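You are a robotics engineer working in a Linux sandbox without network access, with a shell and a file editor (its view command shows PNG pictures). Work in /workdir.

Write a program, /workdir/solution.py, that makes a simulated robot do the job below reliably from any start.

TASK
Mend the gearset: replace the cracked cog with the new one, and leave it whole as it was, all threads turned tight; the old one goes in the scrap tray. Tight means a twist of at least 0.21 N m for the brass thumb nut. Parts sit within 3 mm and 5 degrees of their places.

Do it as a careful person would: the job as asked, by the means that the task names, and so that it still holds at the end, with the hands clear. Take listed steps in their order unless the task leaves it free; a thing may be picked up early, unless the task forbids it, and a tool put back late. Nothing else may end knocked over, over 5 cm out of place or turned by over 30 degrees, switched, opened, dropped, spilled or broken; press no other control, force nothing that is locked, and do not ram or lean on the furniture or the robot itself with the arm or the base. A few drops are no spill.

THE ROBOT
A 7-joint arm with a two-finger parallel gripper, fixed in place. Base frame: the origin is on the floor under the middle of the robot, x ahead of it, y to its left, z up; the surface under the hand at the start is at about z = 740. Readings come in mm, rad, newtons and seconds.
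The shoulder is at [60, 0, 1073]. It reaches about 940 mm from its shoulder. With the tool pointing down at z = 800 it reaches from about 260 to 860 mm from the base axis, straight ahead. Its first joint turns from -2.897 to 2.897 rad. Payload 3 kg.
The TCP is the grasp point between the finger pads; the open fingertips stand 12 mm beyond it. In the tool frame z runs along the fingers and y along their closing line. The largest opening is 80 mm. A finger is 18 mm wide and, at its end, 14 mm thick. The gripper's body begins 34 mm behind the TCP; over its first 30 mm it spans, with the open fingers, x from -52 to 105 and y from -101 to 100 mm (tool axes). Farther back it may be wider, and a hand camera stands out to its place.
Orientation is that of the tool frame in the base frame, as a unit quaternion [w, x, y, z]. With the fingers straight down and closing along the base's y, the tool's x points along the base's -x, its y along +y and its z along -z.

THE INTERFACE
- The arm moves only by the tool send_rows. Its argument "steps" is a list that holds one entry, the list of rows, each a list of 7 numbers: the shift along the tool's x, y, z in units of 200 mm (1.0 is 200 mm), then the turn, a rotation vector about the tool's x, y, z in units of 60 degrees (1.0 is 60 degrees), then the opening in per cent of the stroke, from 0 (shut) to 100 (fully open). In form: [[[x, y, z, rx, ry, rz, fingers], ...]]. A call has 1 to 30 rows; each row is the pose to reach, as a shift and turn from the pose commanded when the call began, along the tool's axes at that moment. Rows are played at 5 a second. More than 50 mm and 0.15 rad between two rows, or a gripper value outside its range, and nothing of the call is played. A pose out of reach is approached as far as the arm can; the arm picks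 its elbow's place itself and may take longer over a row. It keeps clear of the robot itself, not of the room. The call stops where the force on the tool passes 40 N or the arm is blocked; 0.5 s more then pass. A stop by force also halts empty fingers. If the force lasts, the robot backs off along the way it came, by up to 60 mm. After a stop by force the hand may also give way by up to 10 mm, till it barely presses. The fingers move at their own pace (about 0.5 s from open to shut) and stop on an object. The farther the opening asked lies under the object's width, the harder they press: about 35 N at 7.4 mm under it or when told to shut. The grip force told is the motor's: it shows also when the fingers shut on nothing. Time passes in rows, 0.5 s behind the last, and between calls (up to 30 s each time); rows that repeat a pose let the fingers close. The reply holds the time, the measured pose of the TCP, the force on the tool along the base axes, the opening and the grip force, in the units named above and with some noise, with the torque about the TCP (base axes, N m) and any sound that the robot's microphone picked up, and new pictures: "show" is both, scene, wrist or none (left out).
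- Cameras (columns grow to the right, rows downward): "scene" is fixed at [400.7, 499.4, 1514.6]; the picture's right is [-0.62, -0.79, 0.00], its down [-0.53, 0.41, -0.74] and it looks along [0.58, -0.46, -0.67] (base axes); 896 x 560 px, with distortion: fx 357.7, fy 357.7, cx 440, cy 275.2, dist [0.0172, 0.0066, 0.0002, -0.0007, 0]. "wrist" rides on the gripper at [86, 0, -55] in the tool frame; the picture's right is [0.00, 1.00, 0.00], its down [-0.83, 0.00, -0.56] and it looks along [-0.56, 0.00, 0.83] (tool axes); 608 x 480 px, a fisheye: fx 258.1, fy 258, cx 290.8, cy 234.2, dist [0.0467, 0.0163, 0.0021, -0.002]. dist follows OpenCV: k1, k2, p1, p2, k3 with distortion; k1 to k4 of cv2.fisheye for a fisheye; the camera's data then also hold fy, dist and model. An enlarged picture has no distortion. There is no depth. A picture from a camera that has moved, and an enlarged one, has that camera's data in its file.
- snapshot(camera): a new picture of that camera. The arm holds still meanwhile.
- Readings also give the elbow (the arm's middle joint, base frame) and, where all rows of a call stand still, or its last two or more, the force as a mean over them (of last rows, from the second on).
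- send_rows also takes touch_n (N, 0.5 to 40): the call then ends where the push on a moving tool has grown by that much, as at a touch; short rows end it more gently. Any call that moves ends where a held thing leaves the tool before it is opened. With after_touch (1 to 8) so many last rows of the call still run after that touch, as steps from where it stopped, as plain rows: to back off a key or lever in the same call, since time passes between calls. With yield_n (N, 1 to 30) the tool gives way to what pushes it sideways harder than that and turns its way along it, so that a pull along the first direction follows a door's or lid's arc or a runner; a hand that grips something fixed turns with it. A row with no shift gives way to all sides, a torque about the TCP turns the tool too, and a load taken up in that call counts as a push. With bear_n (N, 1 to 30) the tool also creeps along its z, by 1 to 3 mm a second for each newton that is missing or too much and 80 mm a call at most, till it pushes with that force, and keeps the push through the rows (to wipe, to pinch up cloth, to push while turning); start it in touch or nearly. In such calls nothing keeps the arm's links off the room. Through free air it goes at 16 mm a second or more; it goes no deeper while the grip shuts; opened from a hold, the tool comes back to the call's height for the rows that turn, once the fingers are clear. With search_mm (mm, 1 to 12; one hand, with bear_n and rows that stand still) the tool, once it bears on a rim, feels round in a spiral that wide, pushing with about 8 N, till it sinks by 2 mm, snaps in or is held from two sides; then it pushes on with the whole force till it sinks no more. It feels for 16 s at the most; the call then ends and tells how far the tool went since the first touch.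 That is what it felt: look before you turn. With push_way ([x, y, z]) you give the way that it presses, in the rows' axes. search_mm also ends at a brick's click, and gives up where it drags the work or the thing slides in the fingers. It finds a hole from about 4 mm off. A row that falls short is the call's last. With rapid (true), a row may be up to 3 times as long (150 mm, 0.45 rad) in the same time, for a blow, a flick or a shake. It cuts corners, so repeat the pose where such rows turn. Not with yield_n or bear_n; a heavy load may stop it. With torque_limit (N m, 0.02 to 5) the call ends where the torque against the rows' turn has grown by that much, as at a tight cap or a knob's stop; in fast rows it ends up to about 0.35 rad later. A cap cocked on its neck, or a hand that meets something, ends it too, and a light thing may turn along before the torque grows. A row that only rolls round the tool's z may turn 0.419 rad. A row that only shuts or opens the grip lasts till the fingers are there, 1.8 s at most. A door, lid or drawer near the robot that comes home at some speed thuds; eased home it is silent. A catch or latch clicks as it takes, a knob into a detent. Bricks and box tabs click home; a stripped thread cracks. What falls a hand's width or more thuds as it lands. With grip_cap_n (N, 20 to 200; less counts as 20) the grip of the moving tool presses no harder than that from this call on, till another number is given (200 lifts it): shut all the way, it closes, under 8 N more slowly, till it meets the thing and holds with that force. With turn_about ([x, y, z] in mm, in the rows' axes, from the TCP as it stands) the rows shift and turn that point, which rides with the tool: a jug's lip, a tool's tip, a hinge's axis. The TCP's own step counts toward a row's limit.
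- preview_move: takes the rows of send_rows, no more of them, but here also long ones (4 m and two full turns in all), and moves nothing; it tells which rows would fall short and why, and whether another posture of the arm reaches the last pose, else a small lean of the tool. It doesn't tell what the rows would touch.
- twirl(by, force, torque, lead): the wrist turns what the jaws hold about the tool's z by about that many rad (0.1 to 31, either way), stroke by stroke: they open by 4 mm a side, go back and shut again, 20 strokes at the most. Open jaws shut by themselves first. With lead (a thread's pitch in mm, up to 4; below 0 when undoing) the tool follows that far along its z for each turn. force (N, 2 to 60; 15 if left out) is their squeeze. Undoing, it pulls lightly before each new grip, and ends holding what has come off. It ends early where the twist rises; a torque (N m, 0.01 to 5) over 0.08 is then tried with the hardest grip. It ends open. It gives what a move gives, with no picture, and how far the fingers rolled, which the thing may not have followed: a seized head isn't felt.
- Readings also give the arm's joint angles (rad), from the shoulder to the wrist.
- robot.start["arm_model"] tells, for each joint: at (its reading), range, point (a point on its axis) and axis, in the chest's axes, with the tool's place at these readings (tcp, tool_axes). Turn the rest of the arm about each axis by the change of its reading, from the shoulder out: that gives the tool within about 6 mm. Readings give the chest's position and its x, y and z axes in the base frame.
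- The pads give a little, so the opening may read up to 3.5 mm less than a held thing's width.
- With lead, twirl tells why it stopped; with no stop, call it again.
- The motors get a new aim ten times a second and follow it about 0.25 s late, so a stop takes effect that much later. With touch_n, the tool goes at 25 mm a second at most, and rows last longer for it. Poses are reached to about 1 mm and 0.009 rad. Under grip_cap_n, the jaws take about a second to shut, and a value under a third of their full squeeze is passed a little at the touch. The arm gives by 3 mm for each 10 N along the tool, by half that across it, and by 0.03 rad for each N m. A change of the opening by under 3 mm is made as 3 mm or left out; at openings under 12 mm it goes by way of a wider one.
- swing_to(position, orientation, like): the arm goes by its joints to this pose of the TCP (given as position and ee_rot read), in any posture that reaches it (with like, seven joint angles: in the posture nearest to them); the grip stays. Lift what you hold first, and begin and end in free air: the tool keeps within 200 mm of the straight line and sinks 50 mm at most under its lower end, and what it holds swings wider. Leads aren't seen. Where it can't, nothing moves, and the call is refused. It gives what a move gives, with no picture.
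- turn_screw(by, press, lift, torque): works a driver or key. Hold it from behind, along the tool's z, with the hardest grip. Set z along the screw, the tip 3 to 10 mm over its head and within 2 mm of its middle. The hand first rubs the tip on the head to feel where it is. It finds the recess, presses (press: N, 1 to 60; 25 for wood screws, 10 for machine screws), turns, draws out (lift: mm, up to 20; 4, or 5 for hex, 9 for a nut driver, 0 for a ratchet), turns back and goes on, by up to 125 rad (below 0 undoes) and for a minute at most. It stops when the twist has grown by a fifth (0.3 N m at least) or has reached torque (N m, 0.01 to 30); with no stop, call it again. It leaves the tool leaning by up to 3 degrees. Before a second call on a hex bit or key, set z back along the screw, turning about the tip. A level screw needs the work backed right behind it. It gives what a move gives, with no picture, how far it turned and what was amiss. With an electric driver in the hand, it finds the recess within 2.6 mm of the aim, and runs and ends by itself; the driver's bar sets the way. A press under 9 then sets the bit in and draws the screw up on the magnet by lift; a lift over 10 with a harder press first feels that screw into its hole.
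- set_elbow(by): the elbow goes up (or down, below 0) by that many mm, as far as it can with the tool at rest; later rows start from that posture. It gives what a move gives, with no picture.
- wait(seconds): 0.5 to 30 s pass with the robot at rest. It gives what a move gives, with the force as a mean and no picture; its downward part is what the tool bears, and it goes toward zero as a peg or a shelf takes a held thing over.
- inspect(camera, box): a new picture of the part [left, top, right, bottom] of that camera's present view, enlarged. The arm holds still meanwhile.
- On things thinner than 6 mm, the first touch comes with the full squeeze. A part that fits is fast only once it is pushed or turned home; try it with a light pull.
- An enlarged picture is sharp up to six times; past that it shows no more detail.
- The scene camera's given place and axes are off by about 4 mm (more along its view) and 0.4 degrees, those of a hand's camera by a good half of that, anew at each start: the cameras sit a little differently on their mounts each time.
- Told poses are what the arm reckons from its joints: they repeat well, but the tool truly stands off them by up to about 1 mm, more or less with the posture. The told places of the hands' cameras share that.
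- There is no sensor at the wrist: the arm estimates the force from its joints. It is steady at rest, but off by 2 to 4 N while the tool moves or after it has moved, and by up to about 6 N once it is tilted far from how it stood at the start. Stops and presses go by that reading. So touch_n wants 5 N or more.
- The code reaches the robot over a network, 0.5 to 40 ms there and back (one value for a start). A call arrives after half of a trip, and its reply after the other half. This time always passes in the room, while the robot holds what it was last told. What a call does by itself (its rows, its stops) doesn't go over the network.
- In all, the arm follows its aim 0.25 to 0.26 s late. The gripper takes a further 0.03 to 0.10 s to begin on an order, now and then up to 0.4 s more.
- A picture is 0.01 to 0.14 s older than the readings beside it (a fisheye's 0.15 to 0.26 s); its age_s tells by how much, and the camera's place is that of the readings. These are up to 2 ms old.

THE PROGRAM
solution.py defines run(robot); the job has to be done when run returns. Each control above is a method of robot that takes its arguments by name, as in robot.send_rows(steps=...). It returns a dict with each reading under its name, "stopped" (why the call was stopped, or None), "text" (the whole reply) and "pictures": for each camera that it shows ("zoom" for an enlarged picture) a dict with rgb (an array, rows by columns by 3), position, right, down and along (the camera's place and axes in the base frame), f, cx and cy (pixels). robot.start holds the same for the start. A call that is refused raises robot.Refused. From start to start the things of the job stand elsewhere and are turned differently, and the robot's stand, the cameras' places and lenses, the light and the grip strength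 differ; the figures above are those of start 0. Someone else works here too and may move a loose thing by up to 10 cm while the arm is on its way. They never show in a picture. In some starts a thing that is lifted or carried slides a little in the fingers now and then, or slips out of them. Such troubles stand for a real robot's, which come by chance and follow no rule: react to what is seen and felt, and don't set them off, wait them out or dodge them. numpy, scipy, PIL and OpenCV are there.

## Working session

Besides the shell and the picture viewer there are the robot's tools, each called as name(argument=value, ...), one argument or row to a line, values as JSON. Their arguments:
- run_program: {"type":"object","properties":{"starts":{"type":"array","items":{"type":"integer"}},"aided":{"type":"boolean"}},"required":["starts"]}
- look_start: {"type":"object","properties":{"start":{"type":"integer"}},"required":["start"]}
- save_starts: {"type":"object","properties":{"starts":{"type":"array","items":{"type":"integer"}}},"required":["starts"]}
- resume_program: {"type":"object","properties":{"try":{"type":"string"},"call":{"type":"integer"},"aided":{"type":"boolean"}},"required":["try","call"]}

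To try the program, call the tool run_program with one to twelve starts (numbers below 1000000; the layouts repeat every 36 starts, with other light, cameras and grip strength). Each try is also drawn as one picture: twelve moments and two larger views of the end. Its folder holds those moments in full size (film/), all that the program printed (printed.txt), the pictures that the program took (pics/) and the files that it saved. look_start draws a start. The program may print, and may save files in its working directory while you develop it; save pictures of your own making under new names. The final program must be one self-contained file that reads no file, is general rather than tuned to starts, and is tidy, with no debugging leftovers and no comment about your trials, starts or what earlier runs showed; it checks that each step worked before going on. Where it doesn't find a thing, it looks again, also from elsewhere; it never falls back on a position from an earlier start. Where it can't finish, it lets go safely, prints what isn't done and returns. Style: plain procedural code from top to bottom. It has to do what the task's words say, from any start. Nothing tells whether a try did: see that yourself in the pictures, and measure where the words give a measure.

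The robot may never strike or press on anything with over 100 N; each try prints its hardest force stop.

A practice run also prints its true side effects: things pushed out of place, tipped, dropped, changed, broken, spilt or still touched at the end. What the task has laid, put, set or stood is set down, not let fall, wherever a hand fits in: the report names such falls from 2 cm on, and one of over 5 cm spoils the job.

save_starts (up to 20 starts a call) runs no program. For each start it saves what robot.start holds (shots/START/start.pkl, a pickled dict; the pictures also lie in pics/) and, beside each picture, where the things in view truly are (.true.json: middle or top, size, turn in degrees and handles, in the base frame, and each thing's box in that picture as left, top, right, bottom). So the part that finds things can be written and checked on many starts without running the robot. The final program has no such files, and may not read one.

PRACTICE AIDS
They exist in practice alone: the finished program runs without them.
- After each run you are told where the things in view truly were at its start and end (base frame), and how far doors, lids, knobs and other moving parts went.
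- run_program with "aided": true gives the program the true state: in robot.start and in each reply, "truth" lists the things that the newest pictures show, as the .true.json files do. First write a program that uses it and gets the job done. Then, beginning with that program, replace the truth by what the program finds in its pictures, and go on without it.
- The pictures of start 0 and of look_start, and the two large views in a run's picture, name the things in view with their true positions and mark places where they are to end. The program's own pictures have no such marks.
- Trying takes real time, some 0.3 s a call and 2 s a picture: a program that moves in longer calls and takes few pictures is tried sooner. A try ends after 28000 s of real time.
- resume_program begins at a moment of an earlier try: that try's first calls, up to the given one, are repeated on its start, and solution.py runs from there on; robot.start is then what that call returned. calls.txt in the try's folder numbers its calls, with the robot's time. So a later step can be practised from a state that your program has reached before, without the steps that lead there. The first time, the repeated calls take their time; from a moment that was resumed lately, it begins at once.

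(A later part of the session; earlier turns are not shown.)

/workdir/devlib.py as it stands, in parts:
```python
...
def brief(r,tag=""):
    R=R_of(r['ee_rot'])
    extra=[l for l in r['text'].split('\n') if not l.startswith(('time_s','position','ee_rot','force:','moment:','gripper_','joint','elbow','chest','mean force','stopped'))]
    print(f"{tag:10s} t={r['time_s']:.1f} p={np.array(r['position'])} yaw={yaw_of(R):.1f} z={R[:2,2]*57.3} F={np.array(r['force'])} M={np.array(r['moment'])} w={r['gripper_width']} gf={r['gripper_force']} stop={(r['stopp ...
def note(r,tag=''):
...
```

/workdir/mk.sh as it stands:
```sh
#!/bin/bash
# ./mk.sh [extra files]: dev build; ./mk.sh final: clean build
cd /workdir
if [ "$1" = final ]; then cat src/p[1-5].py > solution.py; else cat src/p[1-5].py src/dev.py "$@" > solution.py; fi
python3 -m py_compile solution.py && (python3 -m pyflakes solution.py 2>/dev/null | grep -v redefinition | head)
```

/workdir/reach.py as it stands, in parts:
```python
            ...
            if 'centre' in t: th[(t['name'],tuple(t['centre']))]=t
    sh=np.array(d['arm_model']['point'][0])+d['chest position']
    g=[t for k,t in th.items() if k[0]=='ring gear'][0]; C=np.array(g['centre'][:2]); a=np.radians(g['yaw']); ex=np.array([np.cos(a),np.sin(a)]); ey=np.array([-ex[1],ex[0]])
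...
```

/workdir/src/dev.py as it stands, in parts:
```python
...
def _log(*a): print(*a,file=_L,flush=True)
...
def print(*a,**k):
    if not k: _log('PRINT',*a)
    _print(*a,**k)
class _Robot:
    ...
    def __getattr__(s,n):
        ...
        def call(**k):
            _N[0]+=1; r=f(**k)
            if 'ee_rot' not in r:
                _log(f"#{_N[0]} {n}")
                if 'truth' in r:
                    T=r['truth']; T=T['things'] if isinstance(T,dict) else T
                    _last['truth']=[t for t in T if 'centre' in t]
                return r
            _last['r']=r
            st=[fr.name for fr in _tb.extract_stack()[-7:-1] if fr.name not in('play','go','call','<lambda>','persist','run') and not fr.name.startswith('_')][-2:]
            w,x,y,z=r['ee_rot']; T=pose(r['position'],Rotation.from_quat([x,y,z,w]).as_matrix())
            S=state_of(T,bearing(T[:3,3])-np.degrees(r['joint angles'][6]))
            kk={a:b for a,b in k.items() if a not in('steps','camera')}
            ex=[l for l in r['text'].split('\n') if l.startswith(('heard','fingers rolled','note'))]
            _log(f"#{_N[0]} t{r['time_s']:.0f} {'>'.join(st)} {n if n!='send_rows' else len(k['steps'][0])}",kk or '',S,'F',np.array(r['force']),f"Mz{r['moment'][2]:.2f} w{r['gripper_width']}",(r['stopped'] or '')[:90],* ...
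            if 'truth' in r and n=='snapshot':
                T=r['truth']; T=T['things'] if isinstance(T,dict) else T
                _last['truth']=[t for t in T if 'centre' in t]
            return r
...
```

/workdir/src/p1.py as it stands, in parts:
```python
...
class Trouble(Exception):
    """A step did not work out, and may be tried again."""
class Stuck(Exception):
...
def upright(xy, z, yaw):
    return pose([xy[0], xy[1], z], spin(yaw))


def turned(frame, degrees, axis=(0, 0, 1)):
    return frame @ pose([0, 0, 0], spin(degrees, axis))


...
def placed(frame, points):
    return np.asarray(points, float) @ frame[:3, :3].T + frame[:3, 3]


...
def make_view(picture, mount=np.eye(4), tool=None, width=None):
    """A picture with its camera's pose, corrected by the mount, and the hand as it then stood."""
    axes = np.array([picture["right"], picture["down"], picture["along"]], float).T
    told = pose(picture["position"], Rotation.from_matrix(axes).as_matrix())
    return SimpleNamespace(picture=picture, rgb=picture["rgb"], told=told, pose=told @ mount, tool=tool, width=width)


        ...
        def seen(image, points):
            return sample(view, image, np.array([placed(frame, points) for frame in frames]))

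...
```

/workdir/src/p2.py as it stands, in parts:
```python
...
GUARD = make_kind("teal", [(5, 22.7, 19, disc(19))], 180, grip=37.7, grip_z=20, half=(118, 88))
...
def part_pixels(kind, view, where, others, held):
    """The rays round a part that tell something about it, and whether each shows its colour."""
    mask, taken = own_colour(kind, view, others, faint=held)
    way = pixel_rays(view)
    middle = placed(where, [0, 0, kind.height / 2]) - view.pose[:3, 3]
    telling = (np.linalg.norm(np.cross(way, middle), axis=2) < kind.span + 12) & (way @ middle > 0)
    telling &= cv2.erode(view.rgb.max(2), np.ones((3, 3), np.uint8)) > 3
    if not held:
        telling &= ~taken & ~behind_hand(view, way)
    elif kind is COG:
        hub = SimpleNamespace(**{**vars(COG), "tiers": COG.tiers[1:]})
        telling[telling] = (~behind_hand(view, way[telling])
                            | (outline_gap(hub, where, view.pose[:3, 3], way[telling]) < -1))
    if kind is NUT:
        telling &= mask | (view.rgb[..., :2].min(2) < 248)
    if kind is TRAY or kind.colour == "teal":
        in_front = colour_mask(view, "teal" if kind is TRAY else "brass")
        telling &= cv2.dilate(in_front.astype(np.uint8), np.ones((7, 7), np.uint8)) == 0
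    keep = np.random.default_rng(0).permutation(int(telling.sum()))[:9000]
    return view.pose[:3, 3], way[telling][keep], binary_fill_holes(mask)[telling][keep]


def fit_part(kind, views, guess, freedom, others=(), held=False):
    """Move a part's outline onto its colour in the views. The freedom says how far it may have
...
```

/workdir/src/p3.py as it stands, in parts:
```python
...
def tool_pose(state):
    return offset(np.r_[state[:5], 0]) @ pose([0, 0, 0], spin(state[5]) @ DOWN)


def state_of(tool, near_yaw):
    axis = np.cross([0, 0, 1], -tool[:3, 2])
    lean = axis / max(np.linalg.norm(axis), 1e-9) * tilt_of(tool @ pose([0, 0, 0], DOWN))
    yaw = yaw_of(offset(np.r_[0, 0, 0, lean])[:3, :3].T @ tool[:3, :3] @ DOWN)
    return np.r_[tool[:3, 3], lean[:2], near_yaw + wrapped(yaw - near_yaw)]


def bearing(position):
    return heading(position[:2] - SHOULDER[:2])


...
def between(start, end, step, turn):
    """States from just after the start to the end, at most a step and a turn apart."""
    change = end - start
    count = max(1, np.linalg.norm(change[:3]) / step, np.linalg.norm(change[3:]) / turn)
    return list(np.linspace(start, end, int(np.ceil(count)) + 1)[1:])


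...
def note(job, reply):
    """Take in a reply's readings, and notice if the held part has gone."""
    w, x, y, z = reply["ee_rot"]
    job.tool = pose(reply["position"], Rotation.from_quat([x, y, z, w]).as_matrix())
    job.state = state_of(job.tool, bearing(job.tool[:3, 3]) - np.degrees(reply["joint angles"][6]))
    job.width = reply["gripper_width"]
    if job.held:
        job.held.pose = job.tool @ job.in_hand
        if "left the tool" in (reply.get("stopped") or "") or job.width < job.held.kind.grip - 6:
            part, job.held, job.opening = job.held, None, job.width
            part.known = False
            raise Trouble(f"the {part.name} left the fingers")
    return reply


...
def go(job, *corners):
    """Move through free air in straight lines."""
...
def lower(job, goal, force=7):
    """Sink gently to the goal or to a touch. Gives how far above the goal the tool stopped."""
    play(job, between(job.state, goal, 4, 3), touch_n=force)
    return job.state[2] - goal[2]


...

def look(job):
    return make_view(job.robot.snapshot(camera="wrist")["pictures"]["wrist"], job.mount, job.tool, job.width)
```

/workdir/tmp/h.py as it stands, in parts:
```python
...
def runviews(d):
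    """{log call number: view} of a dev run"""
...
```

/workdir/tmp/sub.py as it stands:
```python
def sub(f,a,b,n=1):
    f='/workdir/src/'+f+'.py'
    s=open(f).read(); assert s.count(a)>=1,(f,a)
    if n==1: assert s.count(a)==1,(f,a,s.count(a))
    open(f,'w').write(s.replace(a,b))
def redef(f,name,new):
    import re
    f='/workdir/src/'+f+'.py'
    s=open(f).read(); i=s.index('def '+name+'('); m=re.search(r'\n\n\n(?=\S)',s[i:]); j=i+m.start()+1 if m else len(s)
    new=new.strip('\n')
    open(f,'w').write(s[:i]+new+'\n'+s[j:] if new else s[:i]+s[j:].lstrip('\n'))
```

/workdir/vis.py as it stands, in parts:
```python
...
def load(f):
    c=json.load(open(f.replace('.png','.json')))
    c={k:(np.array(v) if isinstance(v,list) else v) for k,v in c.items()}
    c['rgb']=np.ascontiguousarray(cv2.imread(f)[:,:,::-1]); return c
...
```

View /workdir/tmp/o.png

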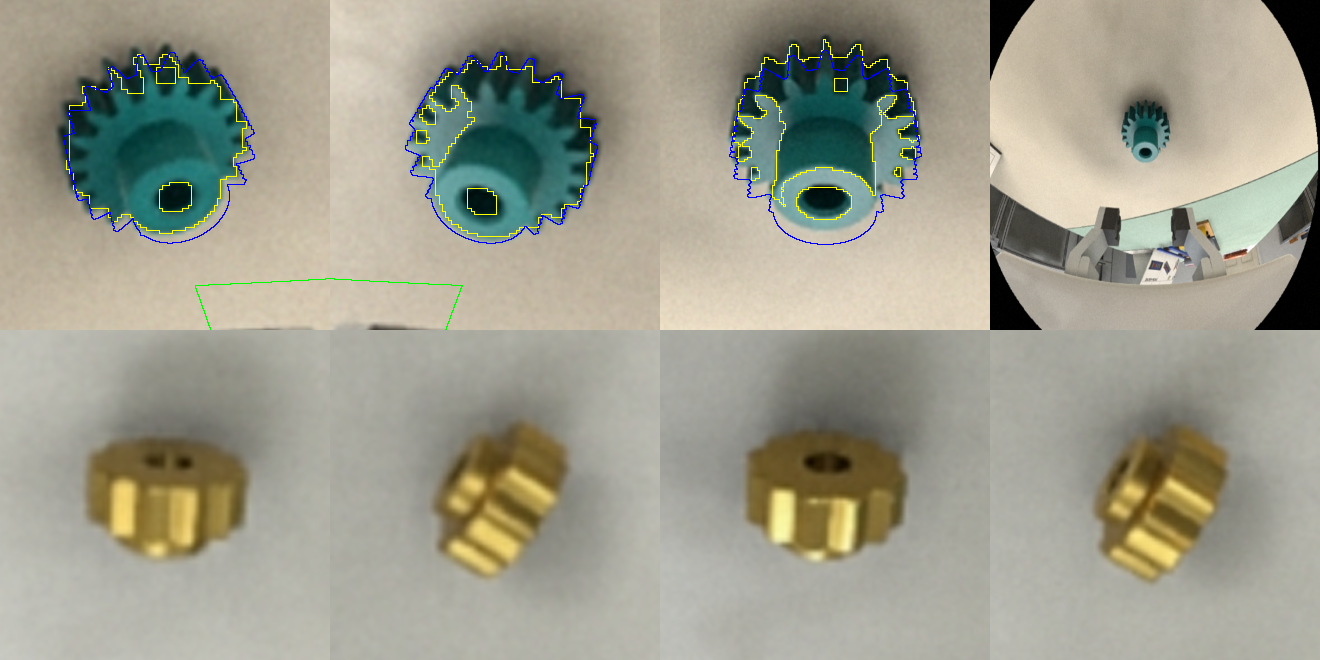

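```bash
cd /workdir
python3 - <<'EOF'
exec(open('/workdir/tmp/sub.py').read())
sub('p2','faint=held)','faint=True)')
EOF
cat > tmp/t5.py <<'EOF'
exec(open('/workdir/tmp/h.py').read())
def cases(d):
    L=open(f'/workdir/runs/{d}/log.txt').read().split('\n'); n=None; seen=set()
    for l in L:
        if l.startswith('#') and l.split()[1]=='snapshot': n=int(l.split()[0][1:])
        m=re.match(r'    fit (\w+) x1 \[([^\]]*)\].*yaw(\S+) a=(\S+) \S+ err\[([^\]]*)\] dyaw(\S+) tilt0',l)
        if m and n not in seen:
            p=np.array(m.group(2).split(),float); e=np.array(m.group(5).split(),float)
            if p[2]==740 and np.abs(e).max()<15: seen.add(n); yield n,m.group(1),p-e*[1,1,0],float(m.group(3)),e,float(m.group(4))
for d in sys.argv[1:]:
    V,idx=runviews(d); print(d)
    for n,k,t,yaw,e,a0 in list(cases(d))[:16]:
        if k in('TRAY',): continue
        v=V(n); K=globals()[k]
        p,a=fit_part(K,[v],upright(t+[1,-1,0],740,yaw),[20,20,0,0,0,0 if K is GUARD else 180])
        R=v.tool[:3,:3]
        print(' ',n,k,'old',(e*[1,1,0]@R)[:2],a0,'new',((p[:3,3]-t)@R)[:2],round(a,2))
EOF
python3 tmp/t5.py 015_start1 015_start17 015_start8 > tmp/a.txt & python3 tmp/t5.py 015_start9 015_start27 > tmp/b.txt; wait; cat tmp/a.txt tmp/b.txt
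```

```text
015_start1
  33 KNOB old [-0.81  0.91] 0.99 new [-0.71  0.89] 0.99
  50 NUT old [ 1.45 -0.29] 0.99 new [ 1.45 -0.25] 0.99
  67 NUT old [-0.58 -0.  ] 0.97 new [-0.58 -0.03] 0.97
  79 GUARD old [0.7  0.09] 0.92 new [ 0.82 -0.12] 0.93
  96 COG old [-0.93 -0.66] 0.8 new [ 0.19 -0.51] 0.83
  107 COG old [-3.22  0.42] 0.85 new [-2.15  0.44] 0.87
  109 COG old [-2.51 -0.46] 0.82 new [-1.76 -0.38] 0.83
  126 GUARD old [ 0.8 -0. ] 0.93 new [0.86 0.06] 0.93
  140 NUT old [ 1.46 -0.57] 0.98 new [ 1.41 -0.53] 0.98
  159 NUT old [-0.36 -0.02] 0.96 new [-0.35 -0.01] 0.96
  178 KNOB old [ 0.09 -0.2 ] 0.97 new [ 0.1  -0.26] 0.98
015_start17
  33 KNOB old [ 0.38 -0.16] 0.97 new [ 0.38 -0.08] 0.97
  50 NUT old [-0.88 -0.53] 0.98 new [-0.95 -0.5 ] 0.98
  67 NUT old [-1.27 -0.4 ] 0.97 new [-1.28 -0.34] 0.97
  79 GUARD old [-1.2  -0.49] 0.95 new [-1.19 -0.5 ] 0.95
  96 COG old [2.04 0.13] 0.73 new [ 2.01 -0.4 ] 0.95
  106 COG old [ 3.51 -0.24] 0.61 new [ 3.68 -0.25] 0.93
  116 COG old [3.8  0.19] 0.63 new [4.14 0.14] 0.92
  126 COG old [ 0.65 -0.22] 0.68 new [ 0.5  -0.08] 0.97
  136 COG old [4.   0.57] 0.62 new [4.12 0.6 ] 0.92
  148 COG old [ 2.32 -0.56] 0.65 new [ 2.52 -0.36] 0.94
  158 COG old [ 3.71 -0.27] 0.64 new [ 3.75 -0.07] 0.94
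  168 COG old [ 2.72 -0.52] 0.64 new [ 2.56 -0.34] 0.95
015_start8
  34 KNOB old [-0.6 -0.3] 0.97 new [-0.58 -0.23] 0.97
  52 NUT old [ 0.01 -0.42] 0.98 new [ 0.06 -0.34] 0.98
  69 NUT old [0.92 0.2 ] 0.99 new [0.95 0.29] 0.99
  81 GUARD old [-0.09 -0.05] 0.92 new [ 0.16 -0.27] 0.96
  100 COG old [0.21 0.08] 0.85 new [ 0.19 -0.01] 0.93
  111 COG old [-0.56 -0.7 ] 0.93 new [-0.45 -0.7 ] 0.94
  113 COG old [-1.03 -0.41] 0.95 new [-1.   -0.33] 0.96
  128 GUARD old [-0.47  1.23] 0.91 new [-0.11  1.  ] 0.94
  145 NUT old [0.49 0.51] 0.97 new [0.5  0.59] 0.97
  179 NUT old [ 0.1  -1.27] 0.98 new [ 0.14 -1.22] 0.98
  198 KNOB old [-0.4  0.2] 0.96 new [-0.29  0.32] 0.96
015_start9
  33 KNOB old [-1.24  0.5 ] 0.99 new [-1.23  0.48] 0.99
  50 NUT old [ 0.69 -0.4 ] 0.97 new [ 0.64 -0.45] 0.97
  67 NUT old [ 0.78 -0.6 ] 0.97 new [ 0.71 -0.61] 0.97
  79 GUARD old [ 0.14 -0.99] 0.92 new [ 0.24 -1.03] 0.93
  97 COG old [-0.17 -0.36] 0.86 new [ 0.23 -0.15] 0.88
  111 GUARD old [ 0.22 -0.92] 0.92 new [ 0.32 -1.02] 0.92
  125 NUT old [ 1.2 -0.5] 0.98 new [ 1.17 -0.57] 0.98
  144 NUT old [0.1  0.01] 0.86 new [ 0.13 -0.04] 0.86
  165 KNOB old [-0.48  0.18] 0.99 new [-0.47  0.2 ] 0.99
  184 KNOB old [-0.77  0.88] 0.99 new [-0.81  0.82] 0.99
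015_start27
  33 KNOB old [-1.01  0.1 ] 0.98 new [-1.08  0.12] 0.98
  50 NUT old [-0.1 -0.3] 0.98 new [-0.18 -0.28] 0.98
  67 NUT old [-1.52 -0.45] 0.96 new [-1.56 -0.43] 0.96
  79 GUARD old [-0.5  -0.35] 0.93 new [-0.35 -0.33] 0.93
  96 COG old [-0.11  0.16] 0.86 new [0.25 0.23] 0.88
  107 COG old [-2.85  0.88] 0.89 new [-2.16  0.89] 0.91
  109 COG old [-1.15  0.55] 0.9 new [-1.16  0.44] 0.93
  123 GUARD old [-0.43 -0.14] 0.94 new [-0.4  -0.05] 0.95
  138 NUT old [0.18 0.26] 0.99 new [0.21 0.23] 0.99
  158 NUT old [-0.44 -0.06] 0.97 new [-0.45 -0.11] 0.97
  177 KNOB old [-1.24  0.26] 0.99 new [-1.35  0.32] 0.99
```

```bash
cd /workdir; python3 - <<'EOF'
import json,pickle
t=json.load(open('shots/0/pics/000_wrist.true.json'))
print(t.keys()); print(t['things'][2])
s=pickle.load(open('shots/0/start.pkl','rb')); print(s['arm_model'])
exec(open('/workdir/tmp/sub.py').read())
redef('p3','look','''
def look(job):
    """A picture from the hand's camera, once the arm has come to rest."""
    note(job, job.robot.wait(seconds=0.5))
    return make_view(job.robot.snapshot(camera="wrist")["pictures"]["wrist"], job.mount, job.tool, job.width)
''')
sub('dev',"""w{r['gripper_width']}\"""","""w{r['gripper_width']}"+(f" g{r['gripper_force']:.0f}" if r['gripper_force']>5 else '')""")
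sub('dev',"""            _last['r']=r
""","""            _last['r']=r
            if n=='wait' and k.get('seconds')==0.5: return r
""")
EOF
cat > tmp/x1.py <<'EOF'
def _run(robot):
    job = SimpleNamespace(robot=robot, mount=np.eye(4), opening=45, held=None, parts=[], leaflet=None)
    note(job, robot.start)
    xy=np.array([450.,-110.])
    def st(z,yaw,p): return state_of(turned(tool_pose(np.r_[xy,z,0,0,yaw]),p,(0,1,0)),yaw)
    go(job,np.r_[xy,1000,0,0,0])
    for yaw,ps in ((-16,(-20,-30,-40,45,55,65)),(74,(50,-25)),(164,(50,-25))):
        go(job,np.r_[xy,900,0,0,yaw])
        for p in ps:
            try:
                go(job,st(900,yaw,p)); go(job,st(815,yaw,p))
                lower(job,st(745,yaw,p),6)
                r=_last['r']; _log('RESULT',yaw,p,round(job.state[2]-740,1),'camdz',round(placed(job.tool,[86,0,-55])[2]-job.state[2]),np.round(r['joint angles'],2).tolist(),r['elbow'],np.array(r['moment']).round(2).tolist())
                go(job,st(900,yaw,p))
            except Trouble as t: _log('RESULT',yaw,p,t)
        go(job,np.r_[xy,900,0,0,yaw])
EOF
./mk.sh tmp/x1.py
```

```text
dict_keys(['time_s', 'things'])
{'name': 'cog', 'centre': [440.0, 137.0, 756.0], 'size': [48.0, 48.0, 32.0], 'yaw': -131.0, 'tilt': 0, 'foot_top_z': [740.0, 772.0], 'box': [411, 65, 452, 106]}
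{'at': [-0.03892, -0.21084, -0.09372, 2.30645, -0.02217, 1.04371, -0.11851], 'range': [[-2.86234, 2.86234], [-1.72788, 1.72788], [-2.86234, 2.86234], [0.10472, 3.03687], [-2.86234, 2.86234], [-0.57596, 3.12414], [-3.64774, 2.07694]], 'point': [[60.0, 0.0, 0.0], [60.0, 0.0, 0.0], [-6.1, 2.6, 309.0], [73.9, -8.3, 326.2], [444.6, -54.6, 204.8], [444.6, -54.6, 204.8], [532.1, -65.0, 98.0]], 'axis': [[0.0, 0.0, 1.0], [0.0389, 0.9992, 0.0], [-0.2091, 0.0081, 0.9779], [0.1302, 0.9913, 0.0196], [0.8588, -0.1029, -0.5018], [0.1192, 0.9929, 0.0004], [0.0014, 0.0002, -1.0]], 'slides': [False, False, False, False, False, False, False], 'tcp': [532.2, -65.0, -2.0], 'tool_axes': [[-1.0, 0.0009, -0.0014], [0.0009, 1.0, 0.0002], [0.0014, 0.0002, -1.0]]}
```

run_program(
  starts=[0],
)

```text
start 0: the program crashed; ended at 19 s after 14 calls; force stops 0; side effects: none; picture: runs/016_start0/film.png
truly, at the start (base frame, mm): ring gear middle [635.0, 95.0, 762.0], turned -90.0 degrees; sun gear middle [635.0, 95.0, 792.0], turned -90.0 degrees; cog middle [440.0, 137.0, 756.0], turned -131.0 degrees; cog middle [657.0, 57.0, 770.0], turned -60.0 degrees; cog middle [657.0, 133.0, 770.0], turned 60.0 degrees; clear guard middle [635.0, 95.0, 801.0], turned -90.0 degrees; brass thumb nut middle [635.0, 199.0, 803.0], turned -90.0 degrees; brass thumb nut middle [635.0, -9.0, 803.0], turned -90.0 degrees; red hand knob middle [635.0, 95.0, 823.0], turned -90.0 degrees; cracked cog middle [591.0, 95.0, 770.0], turned 180.0 degrees; scrap tray top [641.0, -261.0, 744.0], turned -73.0 degrees; scrap tray middle [641.0, -261.0, 755.0], turned -73.0 degrees; leaflet middle [858.0, 73.0, 873.0], turned -91.0 degrees
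truly, at the end (base frame, mm): ring gear middle [635.0, 95.0, 762.0], turned -90.0 degrees; sun gear middle [635.0, 95.0, 792.0], turned -90.0 degrees; cog middle [440.0, 137.0, 756.0], turned -131.0 degrees; cog middle [657.0, 57.0, 770.0], turned -60.0 degrees; cog middle [657.0, 133.0, 770.0], turned 60.0 degrees; clear guard middle [635.0, 95.0, 801.0], turned -90.0 degrees; brass thumb nut middle [635.0, 199.0, 803.0], turned -90.0 degrees; brass thumb nut middle [635.0, -9.0, 803.0], turned -90.0 degrees; red hand knob middle [635.0, 95.0, 823.0], turned -90.0 degrees; cracked cog middle [591.0, 95.0, 770.0], turned 180.0 degrees; scrap tray top [641.0, -261.0, 744.0], turned -73.0 degrees; scrap tray middle [641.0, -261.0, 755.0], turned -73.0 degrees; leaflet middle [858.0, 73.0, 873.0], turned -91.0 degrees
Traceback (most recent call last):
  File "solution.py", line 1371, in run
    _run(_Robot(robot))
    ~~~~^^^^^^^^^^^^^^^
  File "solution.py", line 1384, in _run
    lower(job,st(745,yaw,p),6)
    ~~~~~^^^^^^^^^^^^^^^^^^^^^
  File "solution.py", line 659, in lower
    play(job, between(job.state, goal, 4, 3), touch_n=force)
    ~~~~^^^^^^^^^^^^^^^^^^^^^^^^^^^^^^^^^^^^^^^^^^^^^^^^^^^^
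  File "solution.py", line 638, in play
    reply = note(job, job.robot.send_rows(steps=[rows], **how))
                      ~~~~~~~~~~~~~~~~~~~^^^^^^^^^^^^^^^^^^^^^
  File "solution.py", line 1331, in call
    _N[0]+=1; r=f(**k)
                ~^^^^^
Refused: row 1 steps farther than a row can; nothing moved
```

```bash
cd /workdir; d=$(ls -d runs/* | tail -1); grep -B1 RESULT $d/log.txt | cut -c1-200
```

```text
#5 t9 <module>>lower 18 {'touch_n': 6} [ 449.9 -109.5  755.2   -5.5  -19.5  -15.9] F [-0.9  0.5  0.4] Mz-0.07 w44.9 stopped in row 18: the force on the tool changed by as much as was asked; the comman
RESULT -16 -20 15.2 camdz 22 [-0.24, 0.5, -0.04, 2.78, -0.03, -0.5, 0.04] [277.1, -57.0, 1310.9] [-0.04, -0.04, -0.07]
--
#9 t15 <module>>lower 22 {'touch_n': 6} [ 451.2 -110.6  823.9   -7.9  -28.3  -15.9] F [ 0.5 -1.3  0.9] Mz0.14 w44.9 
RESULT -16 -30 83.9 camdz 6 [-0.27, 0.3, -0.01, 2.91, -0.01, -0.58, 0.01] [225.9, -46.0, 1350.0] [0.32, 0.05, 0.14]
```

```bash
cd /workdir; cut -c1-250 runs/016_start0/log.txt | tail -12; python3 - <<'EOF'
exec(open('/workdir/tmp/sub.py').read())
redef('p3','play','''
def play(job, states, **how):
    """Send the tool through the states, with the fingers at the job's opening."""
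    for first in range(0, len(states), 22):
        rows = []
        for state in states[first:first + 22]:
            step = np.linalg.inv(job.tool) @ tool_pose(state)
            turn = np.degrees(Rotation.from_matrix(step[:3, :3]).as_rotvec())
            rows.append([float(v) for v in (*step[:3, 3] / 200, *turn / 60, min(100, job.opening / 0.8))])
        try:
            reply = note(job, job.robot.send_rows(steps=[rows], **how))
        except job.robot.Refused as refusal:
            raise Trouble(f"a move was refused: {refusal}") from refusal
        if reply["stopped"]:
            break
    return reply
''')
redef('p3','go','''
def go(job, *corners):
    """Move through free air in straight lines."""
    step = 25 if job.held else 40
    states = [s for a, b in zip((job.state, *corners), corners) for s in between(a, b, step, 7)]
    stopped = play(job, states + states[-1:])["stopped"]
    if np.linalg.norm(job.state[:3] - corners[-1][:3]) > 10:
        raise Trouble(f"the arm fell short of its aim: {stopped}")
''')
EOF
cat > tmp/x1.py <<'EOF'
def _run(robot):
    job = SimpleNamespace(robot=robot, mount=np.eye(4), opening=45, held=None, parts=[], leaflet=None)
    note(job, robot.start)
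    xy=np.array([450.,-330.]); b=bearing(xy)
    def st(z,yaw,p): return state_of(turned(tool_pose(np.r_[xy,z,0,0,yaw]),p,(0,1,0)),yaw)
    go(job,np.r_[xy,1000,0,0,0])
    for dy,ps in ((0,(-24,-28,-32,48,54,60)),(180,(-24,24)),(135,(-24,)),(90,(-24,24,45)),(45,(-24,)),(-45,(-24,)),(-90,(-24,))):
        yaw=b+dy
        go(job,np.r_[xy,850,0,0,yaw])
        for p in ps:
            try:
                go(job,st(850,yaw,p)); go(job,st(800,yaw,p))
                lower(job,st(745,yaw,p),6)
                r=_last['r']; _log('RESULT',dy,p,round(job.state[2]-740,1),job.state-st(740,yaw,p),np.round(r['joint angles'],2).tolist(),r['elbow'],np.array(r['moment']).round(2).tolist(),(r['stopped'] or '')[:60])
                go(job,st(850,yaw,p))
            except Trouble as t: _log('RESULT',dy,p,t)
        go(job,np.r_[xy,850,0,0,yaw])
EOF
grep -o '"centre": \[[^]]*\]' shots/1/pics/000_scene.true.json | head -0; ./mk.sh tmp/x1.py
```

```text
#4 t5 <module> 4  [ 449.1 -110.1  814.5   -5.3  -19.2  -16. ] F [-1.8 -1.6  1.1] Mz0.17 w44.9 
#5 t9 <module>>lower 18 {'touch_n': 6} [ 449.9 -109.5  755.2   -5.5  -19.5  -15.9] F [-0.9  0.5  0.4] Mz-0.07 w44.9 stopped in row 18: the force on the tool changed by as much as was asked; the commanded po
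RESULT -16 -20 15.2 camdz 22 [-0.24, 0.5, -0.04, 2.78, -0.03, -0.5, 0.04] [277.1, -57.0, 1310.9] [-0.04, -0.04, -0.07]
#6 t11 <module> 5  [ 451.1 -109.3  899.6   -5.7  -19.1  -15.9] F [-0.6  0.2  1.8] Mz-0.22 w44.9 
#7 t13 <module> 3  [ 449.6 -110.5  900.5   -8.5  -28.8  -16.3] F [ 1.  -1.7  1.1] Mz0.02 w44.9 
#8 t14 <module> 4  [ 450.6 -110.2  829.6   -8.2  -28.7  -15.8] F [ 0.3 -0.9  1.8] Mz0.06 w44.9 
#9 t15 <module>>lower 22 {'touch_n': 6} [ 451.2 -110.6  823.9   -7.9  -28.3  -15.9] F [ 0.5 -1.3  0.9] Mz0.14 w44.9 
RESULT -16 -30 83.9 camdz 6 [-0.27, 0.3, -0.01, 2.91, -0.01, -0.58, 0.01] [225.9, -46.0, 1350.0] [0.32, 0.05, 0.14]
#10 t16 <module> 3  [ 450.3 -109.8  899.9   -8.1  -28.6  -15.9] F [ 0.8 -1.6  0.7] Mz-0.05 w44.9 
#11 t17 <module> 3  [ 451.2 -109.3  901.7  -10.7  -36.1  -15.8] F [-1.3 -0.2  0.8] Mz0.00 w44.9 
#12 t18 <module> 4  [ 452.2 -110.2  899.8  -10.7  -36.1  -15.9] F [-0.1 -0.9  0.2] Mz0.02 w44.9 
#13 t19 <module>>lower 22 {'touch_n': 6} [ 452.1 -110.4  896.7  -10.4  -35.7  -15.9] F [ 0.  -0.9  0.9] Mz0.05 w44.9 
```

View /workdir/shots/1/pics/000_scene.png

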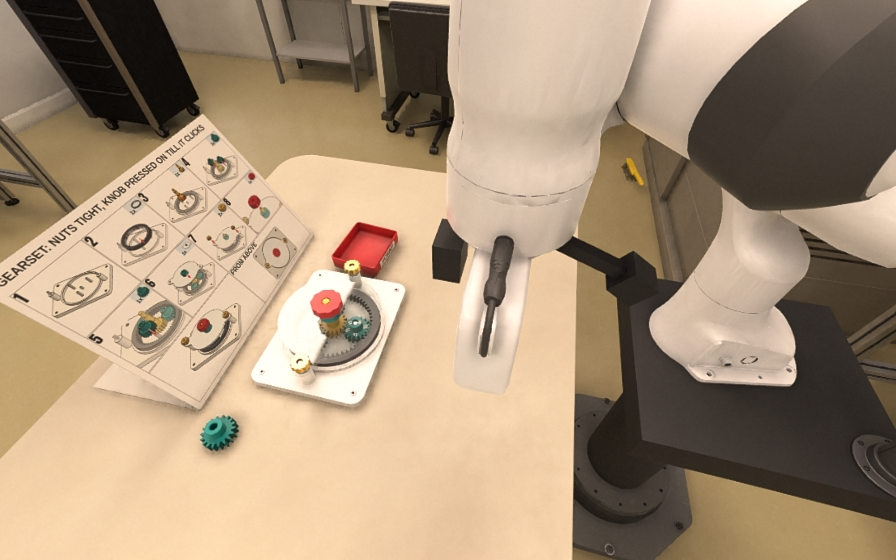

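```bash
cd /workdir; sed -i 's/450.,-330./545.,-250./' tmp/x1.py; ./mk.sh tmp/x1.py
```

```text
(no output)
```

run_program(
  starts=[1],
  aided=true,
)

```text
start 1: the program ran to its end; ended at 144 s after 76 calls; force stops 3, the hardest at 40 N; side effects: none; picture: runs/017_start1/film.png
truly, at the start (base frame, mm): ring gear middle [685.0, 145.0, 762.0], turned -90.0 degrees; sun gear middle [685.0, 145.0, 792.0], turned -90.0 degrees; cog middle [776.0, 357.0, 756.0], turned 156.0 degrees; cog middle [707.0, 107.0, 770.0], turned -60.0 degrees; cog middle [707.0, 183.0, 770.0], turned 60.0 degrees; clear guard middle [685.0, 145.0, 801.0], turned -90.0 degrees; brass thumb nut middle [685.0, 249.0, 803.0], turned -90.0 degrees; brass thumb nut middle [685.0, 41.0, 803.0], turned -90.0 degrees; red hand knob middle [685.0, 145.0, 823.0], turned -90.0 degrees; cracked cog middle [641.0, 145.0, 770.0], turned 180.0 degrees; scrap tray top [703.0, -60.0, 744.0], turned -96.0 degrees
truly, at the end (base frame, mm): ring gear middle [685.0, 145.0, 762.0], turned -90.0 degrees; sun gear middle [685.0, 145.0, 792.0], turned -90.0 degrees; cog middle [776.0, 357.0, 756.0], turned 156.0 degrees; cog middle [707.0, 107.0, 770.0], turned -60.0 degrees; cog middle [707.0, 183.0, 770.0], turned 60.0 degrees; clear guard middle [685.0, 145.0, 801.0], turned -90.0 degrees; brass thumb nut middle [685.0, 249.0, 803.0], turned -90.0 degrees; brass thumb nut middle [685.0, 41.0, 803.0], turned -90.0 degrees; red hand knob middle [685.0, 145.0, 823.0], turned -90.0 degrees; cracked cog middle [641.0, 145.0, 770.0], turned 180.0 degrees; scrap tray top [703.0, -60.0, 744.0], turned -96.0 degrees; scrap tray middle [703.0, -60.0, 755.0], turned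 -96.0 degrees
calls 76 sim 143.6
```

```bash
cd /workdir; d=$(ls -d runs/* | tail -1); grep RESULT $d/log.txt | cut -c1-220
```

```text
RESULT 0 -24 15.1 [-0.5  0.4 15.1  0.  -0.1  0.3] [-0.82, 0.73, 0.52, 2.26, 1.0, -0.39, -1.06] [269.0, -165.0, 1262.0] [0.11, 0.19, -0.04] stopped in row 13: the force on the tool changed by as much 
RESULT 0 -28 15.8 [-0.6  1.  15.8 -0.   0.  -0.1] [-0.94, 0.78, 0.62, 2.31, 0.81, -0.52, -0.94] [258.0, -190.0, 1249.9] [0.01, 0.04, -0.15] stopped in row 13: the force on the tool passed its limit at
RESULT 0 -32 15.3 [ 0.1 -1.  15.3  0.1 -0.  -0.1] [-0.87, 0.76, 0.48, 2.38, 0.49, -0.57, -0.62] [265.0, -182.0, 1251.0] [0.14, -0.09, -0.17] stopped in row 13: the force on the tool changed by as much 
RESULT 0 48 14.9 [-0.1 -0.2 14.9  0.2 -0.2  0. ] [-0.15, 1.07, -0.45, 1.34, 0.34, 1.66, -0.21] [363.9, -82.1, 1158.9] [-0.27, -0.02, 0.34] stopped in row 14: the force on the tool changed by as much 
RESULT 0 54 16.0 [-0.3 -0.6 16.  -0.  -0.   0. ] [-0.21, 1.16, -0.41, 1.18, 0.3, 1.82, -0.18] [366.1, -98.0, 1131.1] [-0.15, 0.14, 0.33] stopped in row 13: the force on the tool changed by as much 
RESULT 0 60 22.5 [ 0.1 -0.1 22.5 -0.1  0.   0.2] [-0.26, 1.25, -0.37, 1.0, 0.27, 2.0, -0.15] [364.9, -113.2, 1100.1] [-0.35, -0.14, 0.31] stopped in row 11: the force on the tool changed by as much 
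RESULT 180 -24 14.9 [ 0.3 -0.1 14.9 -0.2 -0.2  0.3] [-0.53, 0.72, 0.06, 1.84, -0.05, 1.0, -3.12] [296.0, -133.0, 1256.0] [0.0, 0.11, 0.09] stopped in row 14: the force on the tool changed by as much 
RESULT 180 24 15.1 [ 0.5 -0.4 15.1 -0.   0.  -0.2] [-0.43, 0.63, -0.07, 2.39, -0.16, -0.3, -2.99] [287.1, -112.1, 1279.0] [0.04, 0.05, -0.14] stopped in row 14: the force on the tool changed by as much 
RESULT 135 -24 14.9 [-0.2 -0.3 14.9 -0.1 -0.   0.1] [-0.66, 0.69, 0.13, 1.94, 0.25, 0.86, -2.63] [273.9, -154.0, 1266.1] [-0.23, -0.1, 0.22] stopped in row 13: the force on the tool passed its limit at
RESULT 90 -24 15.0 [ 0.3  0.5 15.  -0.  -0.1 -0.2] [-0.72, 0.62, 0.18, 2.12, 0.64, 0.55, -2.24] [258.0, -152.0, 1284.0] [-0.21, -0.07, 0.06] stopped in row 13: the force on the tool changed by as much 
RESULT 90 24 15.1 [ 0.1 -0.1 15.1  0.   0.1 -0.2] [-0.09, 0.64, -0.32, 2.13, -0.49, 0.5, -1.0] [307.0, -48.1, 1280.9] [0.06, 0.15, -0.09] stopped in row 13: the force on the tool passed its limit at
RESULT 90 45 15.0 [-0.3  0.2 15.  -0.1 -0.1  0.2] [0.08, 0.74, -0.39, 2.03, -0.75, 0.78, -0.7] [330.0, -8.9, 1256.1] [0.37, 0.16, -0.5] stopped in row 14: the force on the tool changed by as much 
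RESULT 45 -24 15.0 [-0.1 -0.2 15.  -0.2  0.1 -0.2] [-0.83, 0.63, 0.4, 2.23, 1.06, 0.08, -1.89] [250.0, -161.0, 1284.0] [-0.12, 0.02, 0.02] stopped in row 14: the force on the tool changed by as much 
RESULT -45 -24 15.3 [ 0.5  0.  15.3 -0.1  0.2 -0. ] [0.21, 0.72, -0.57, 2.33, 0.06, -0.04, 1.0] [323.9, 10.0, 1265.0] [0.26, 0.03, -0.19] stopped in row 13: the force on the tool changed by as much 
RESULT -90 -24 15.0 [-0.8  0.  15.  -0.2  0.1 -0.1] [0.33, 0.78, -0.68, 2.15, 0.11, 0.45, 1.73] [329.9, 38.1, 1251.9] [0.14, 0.05, -0.03] stopped in row 14: the force on the tool changed by as much 
```

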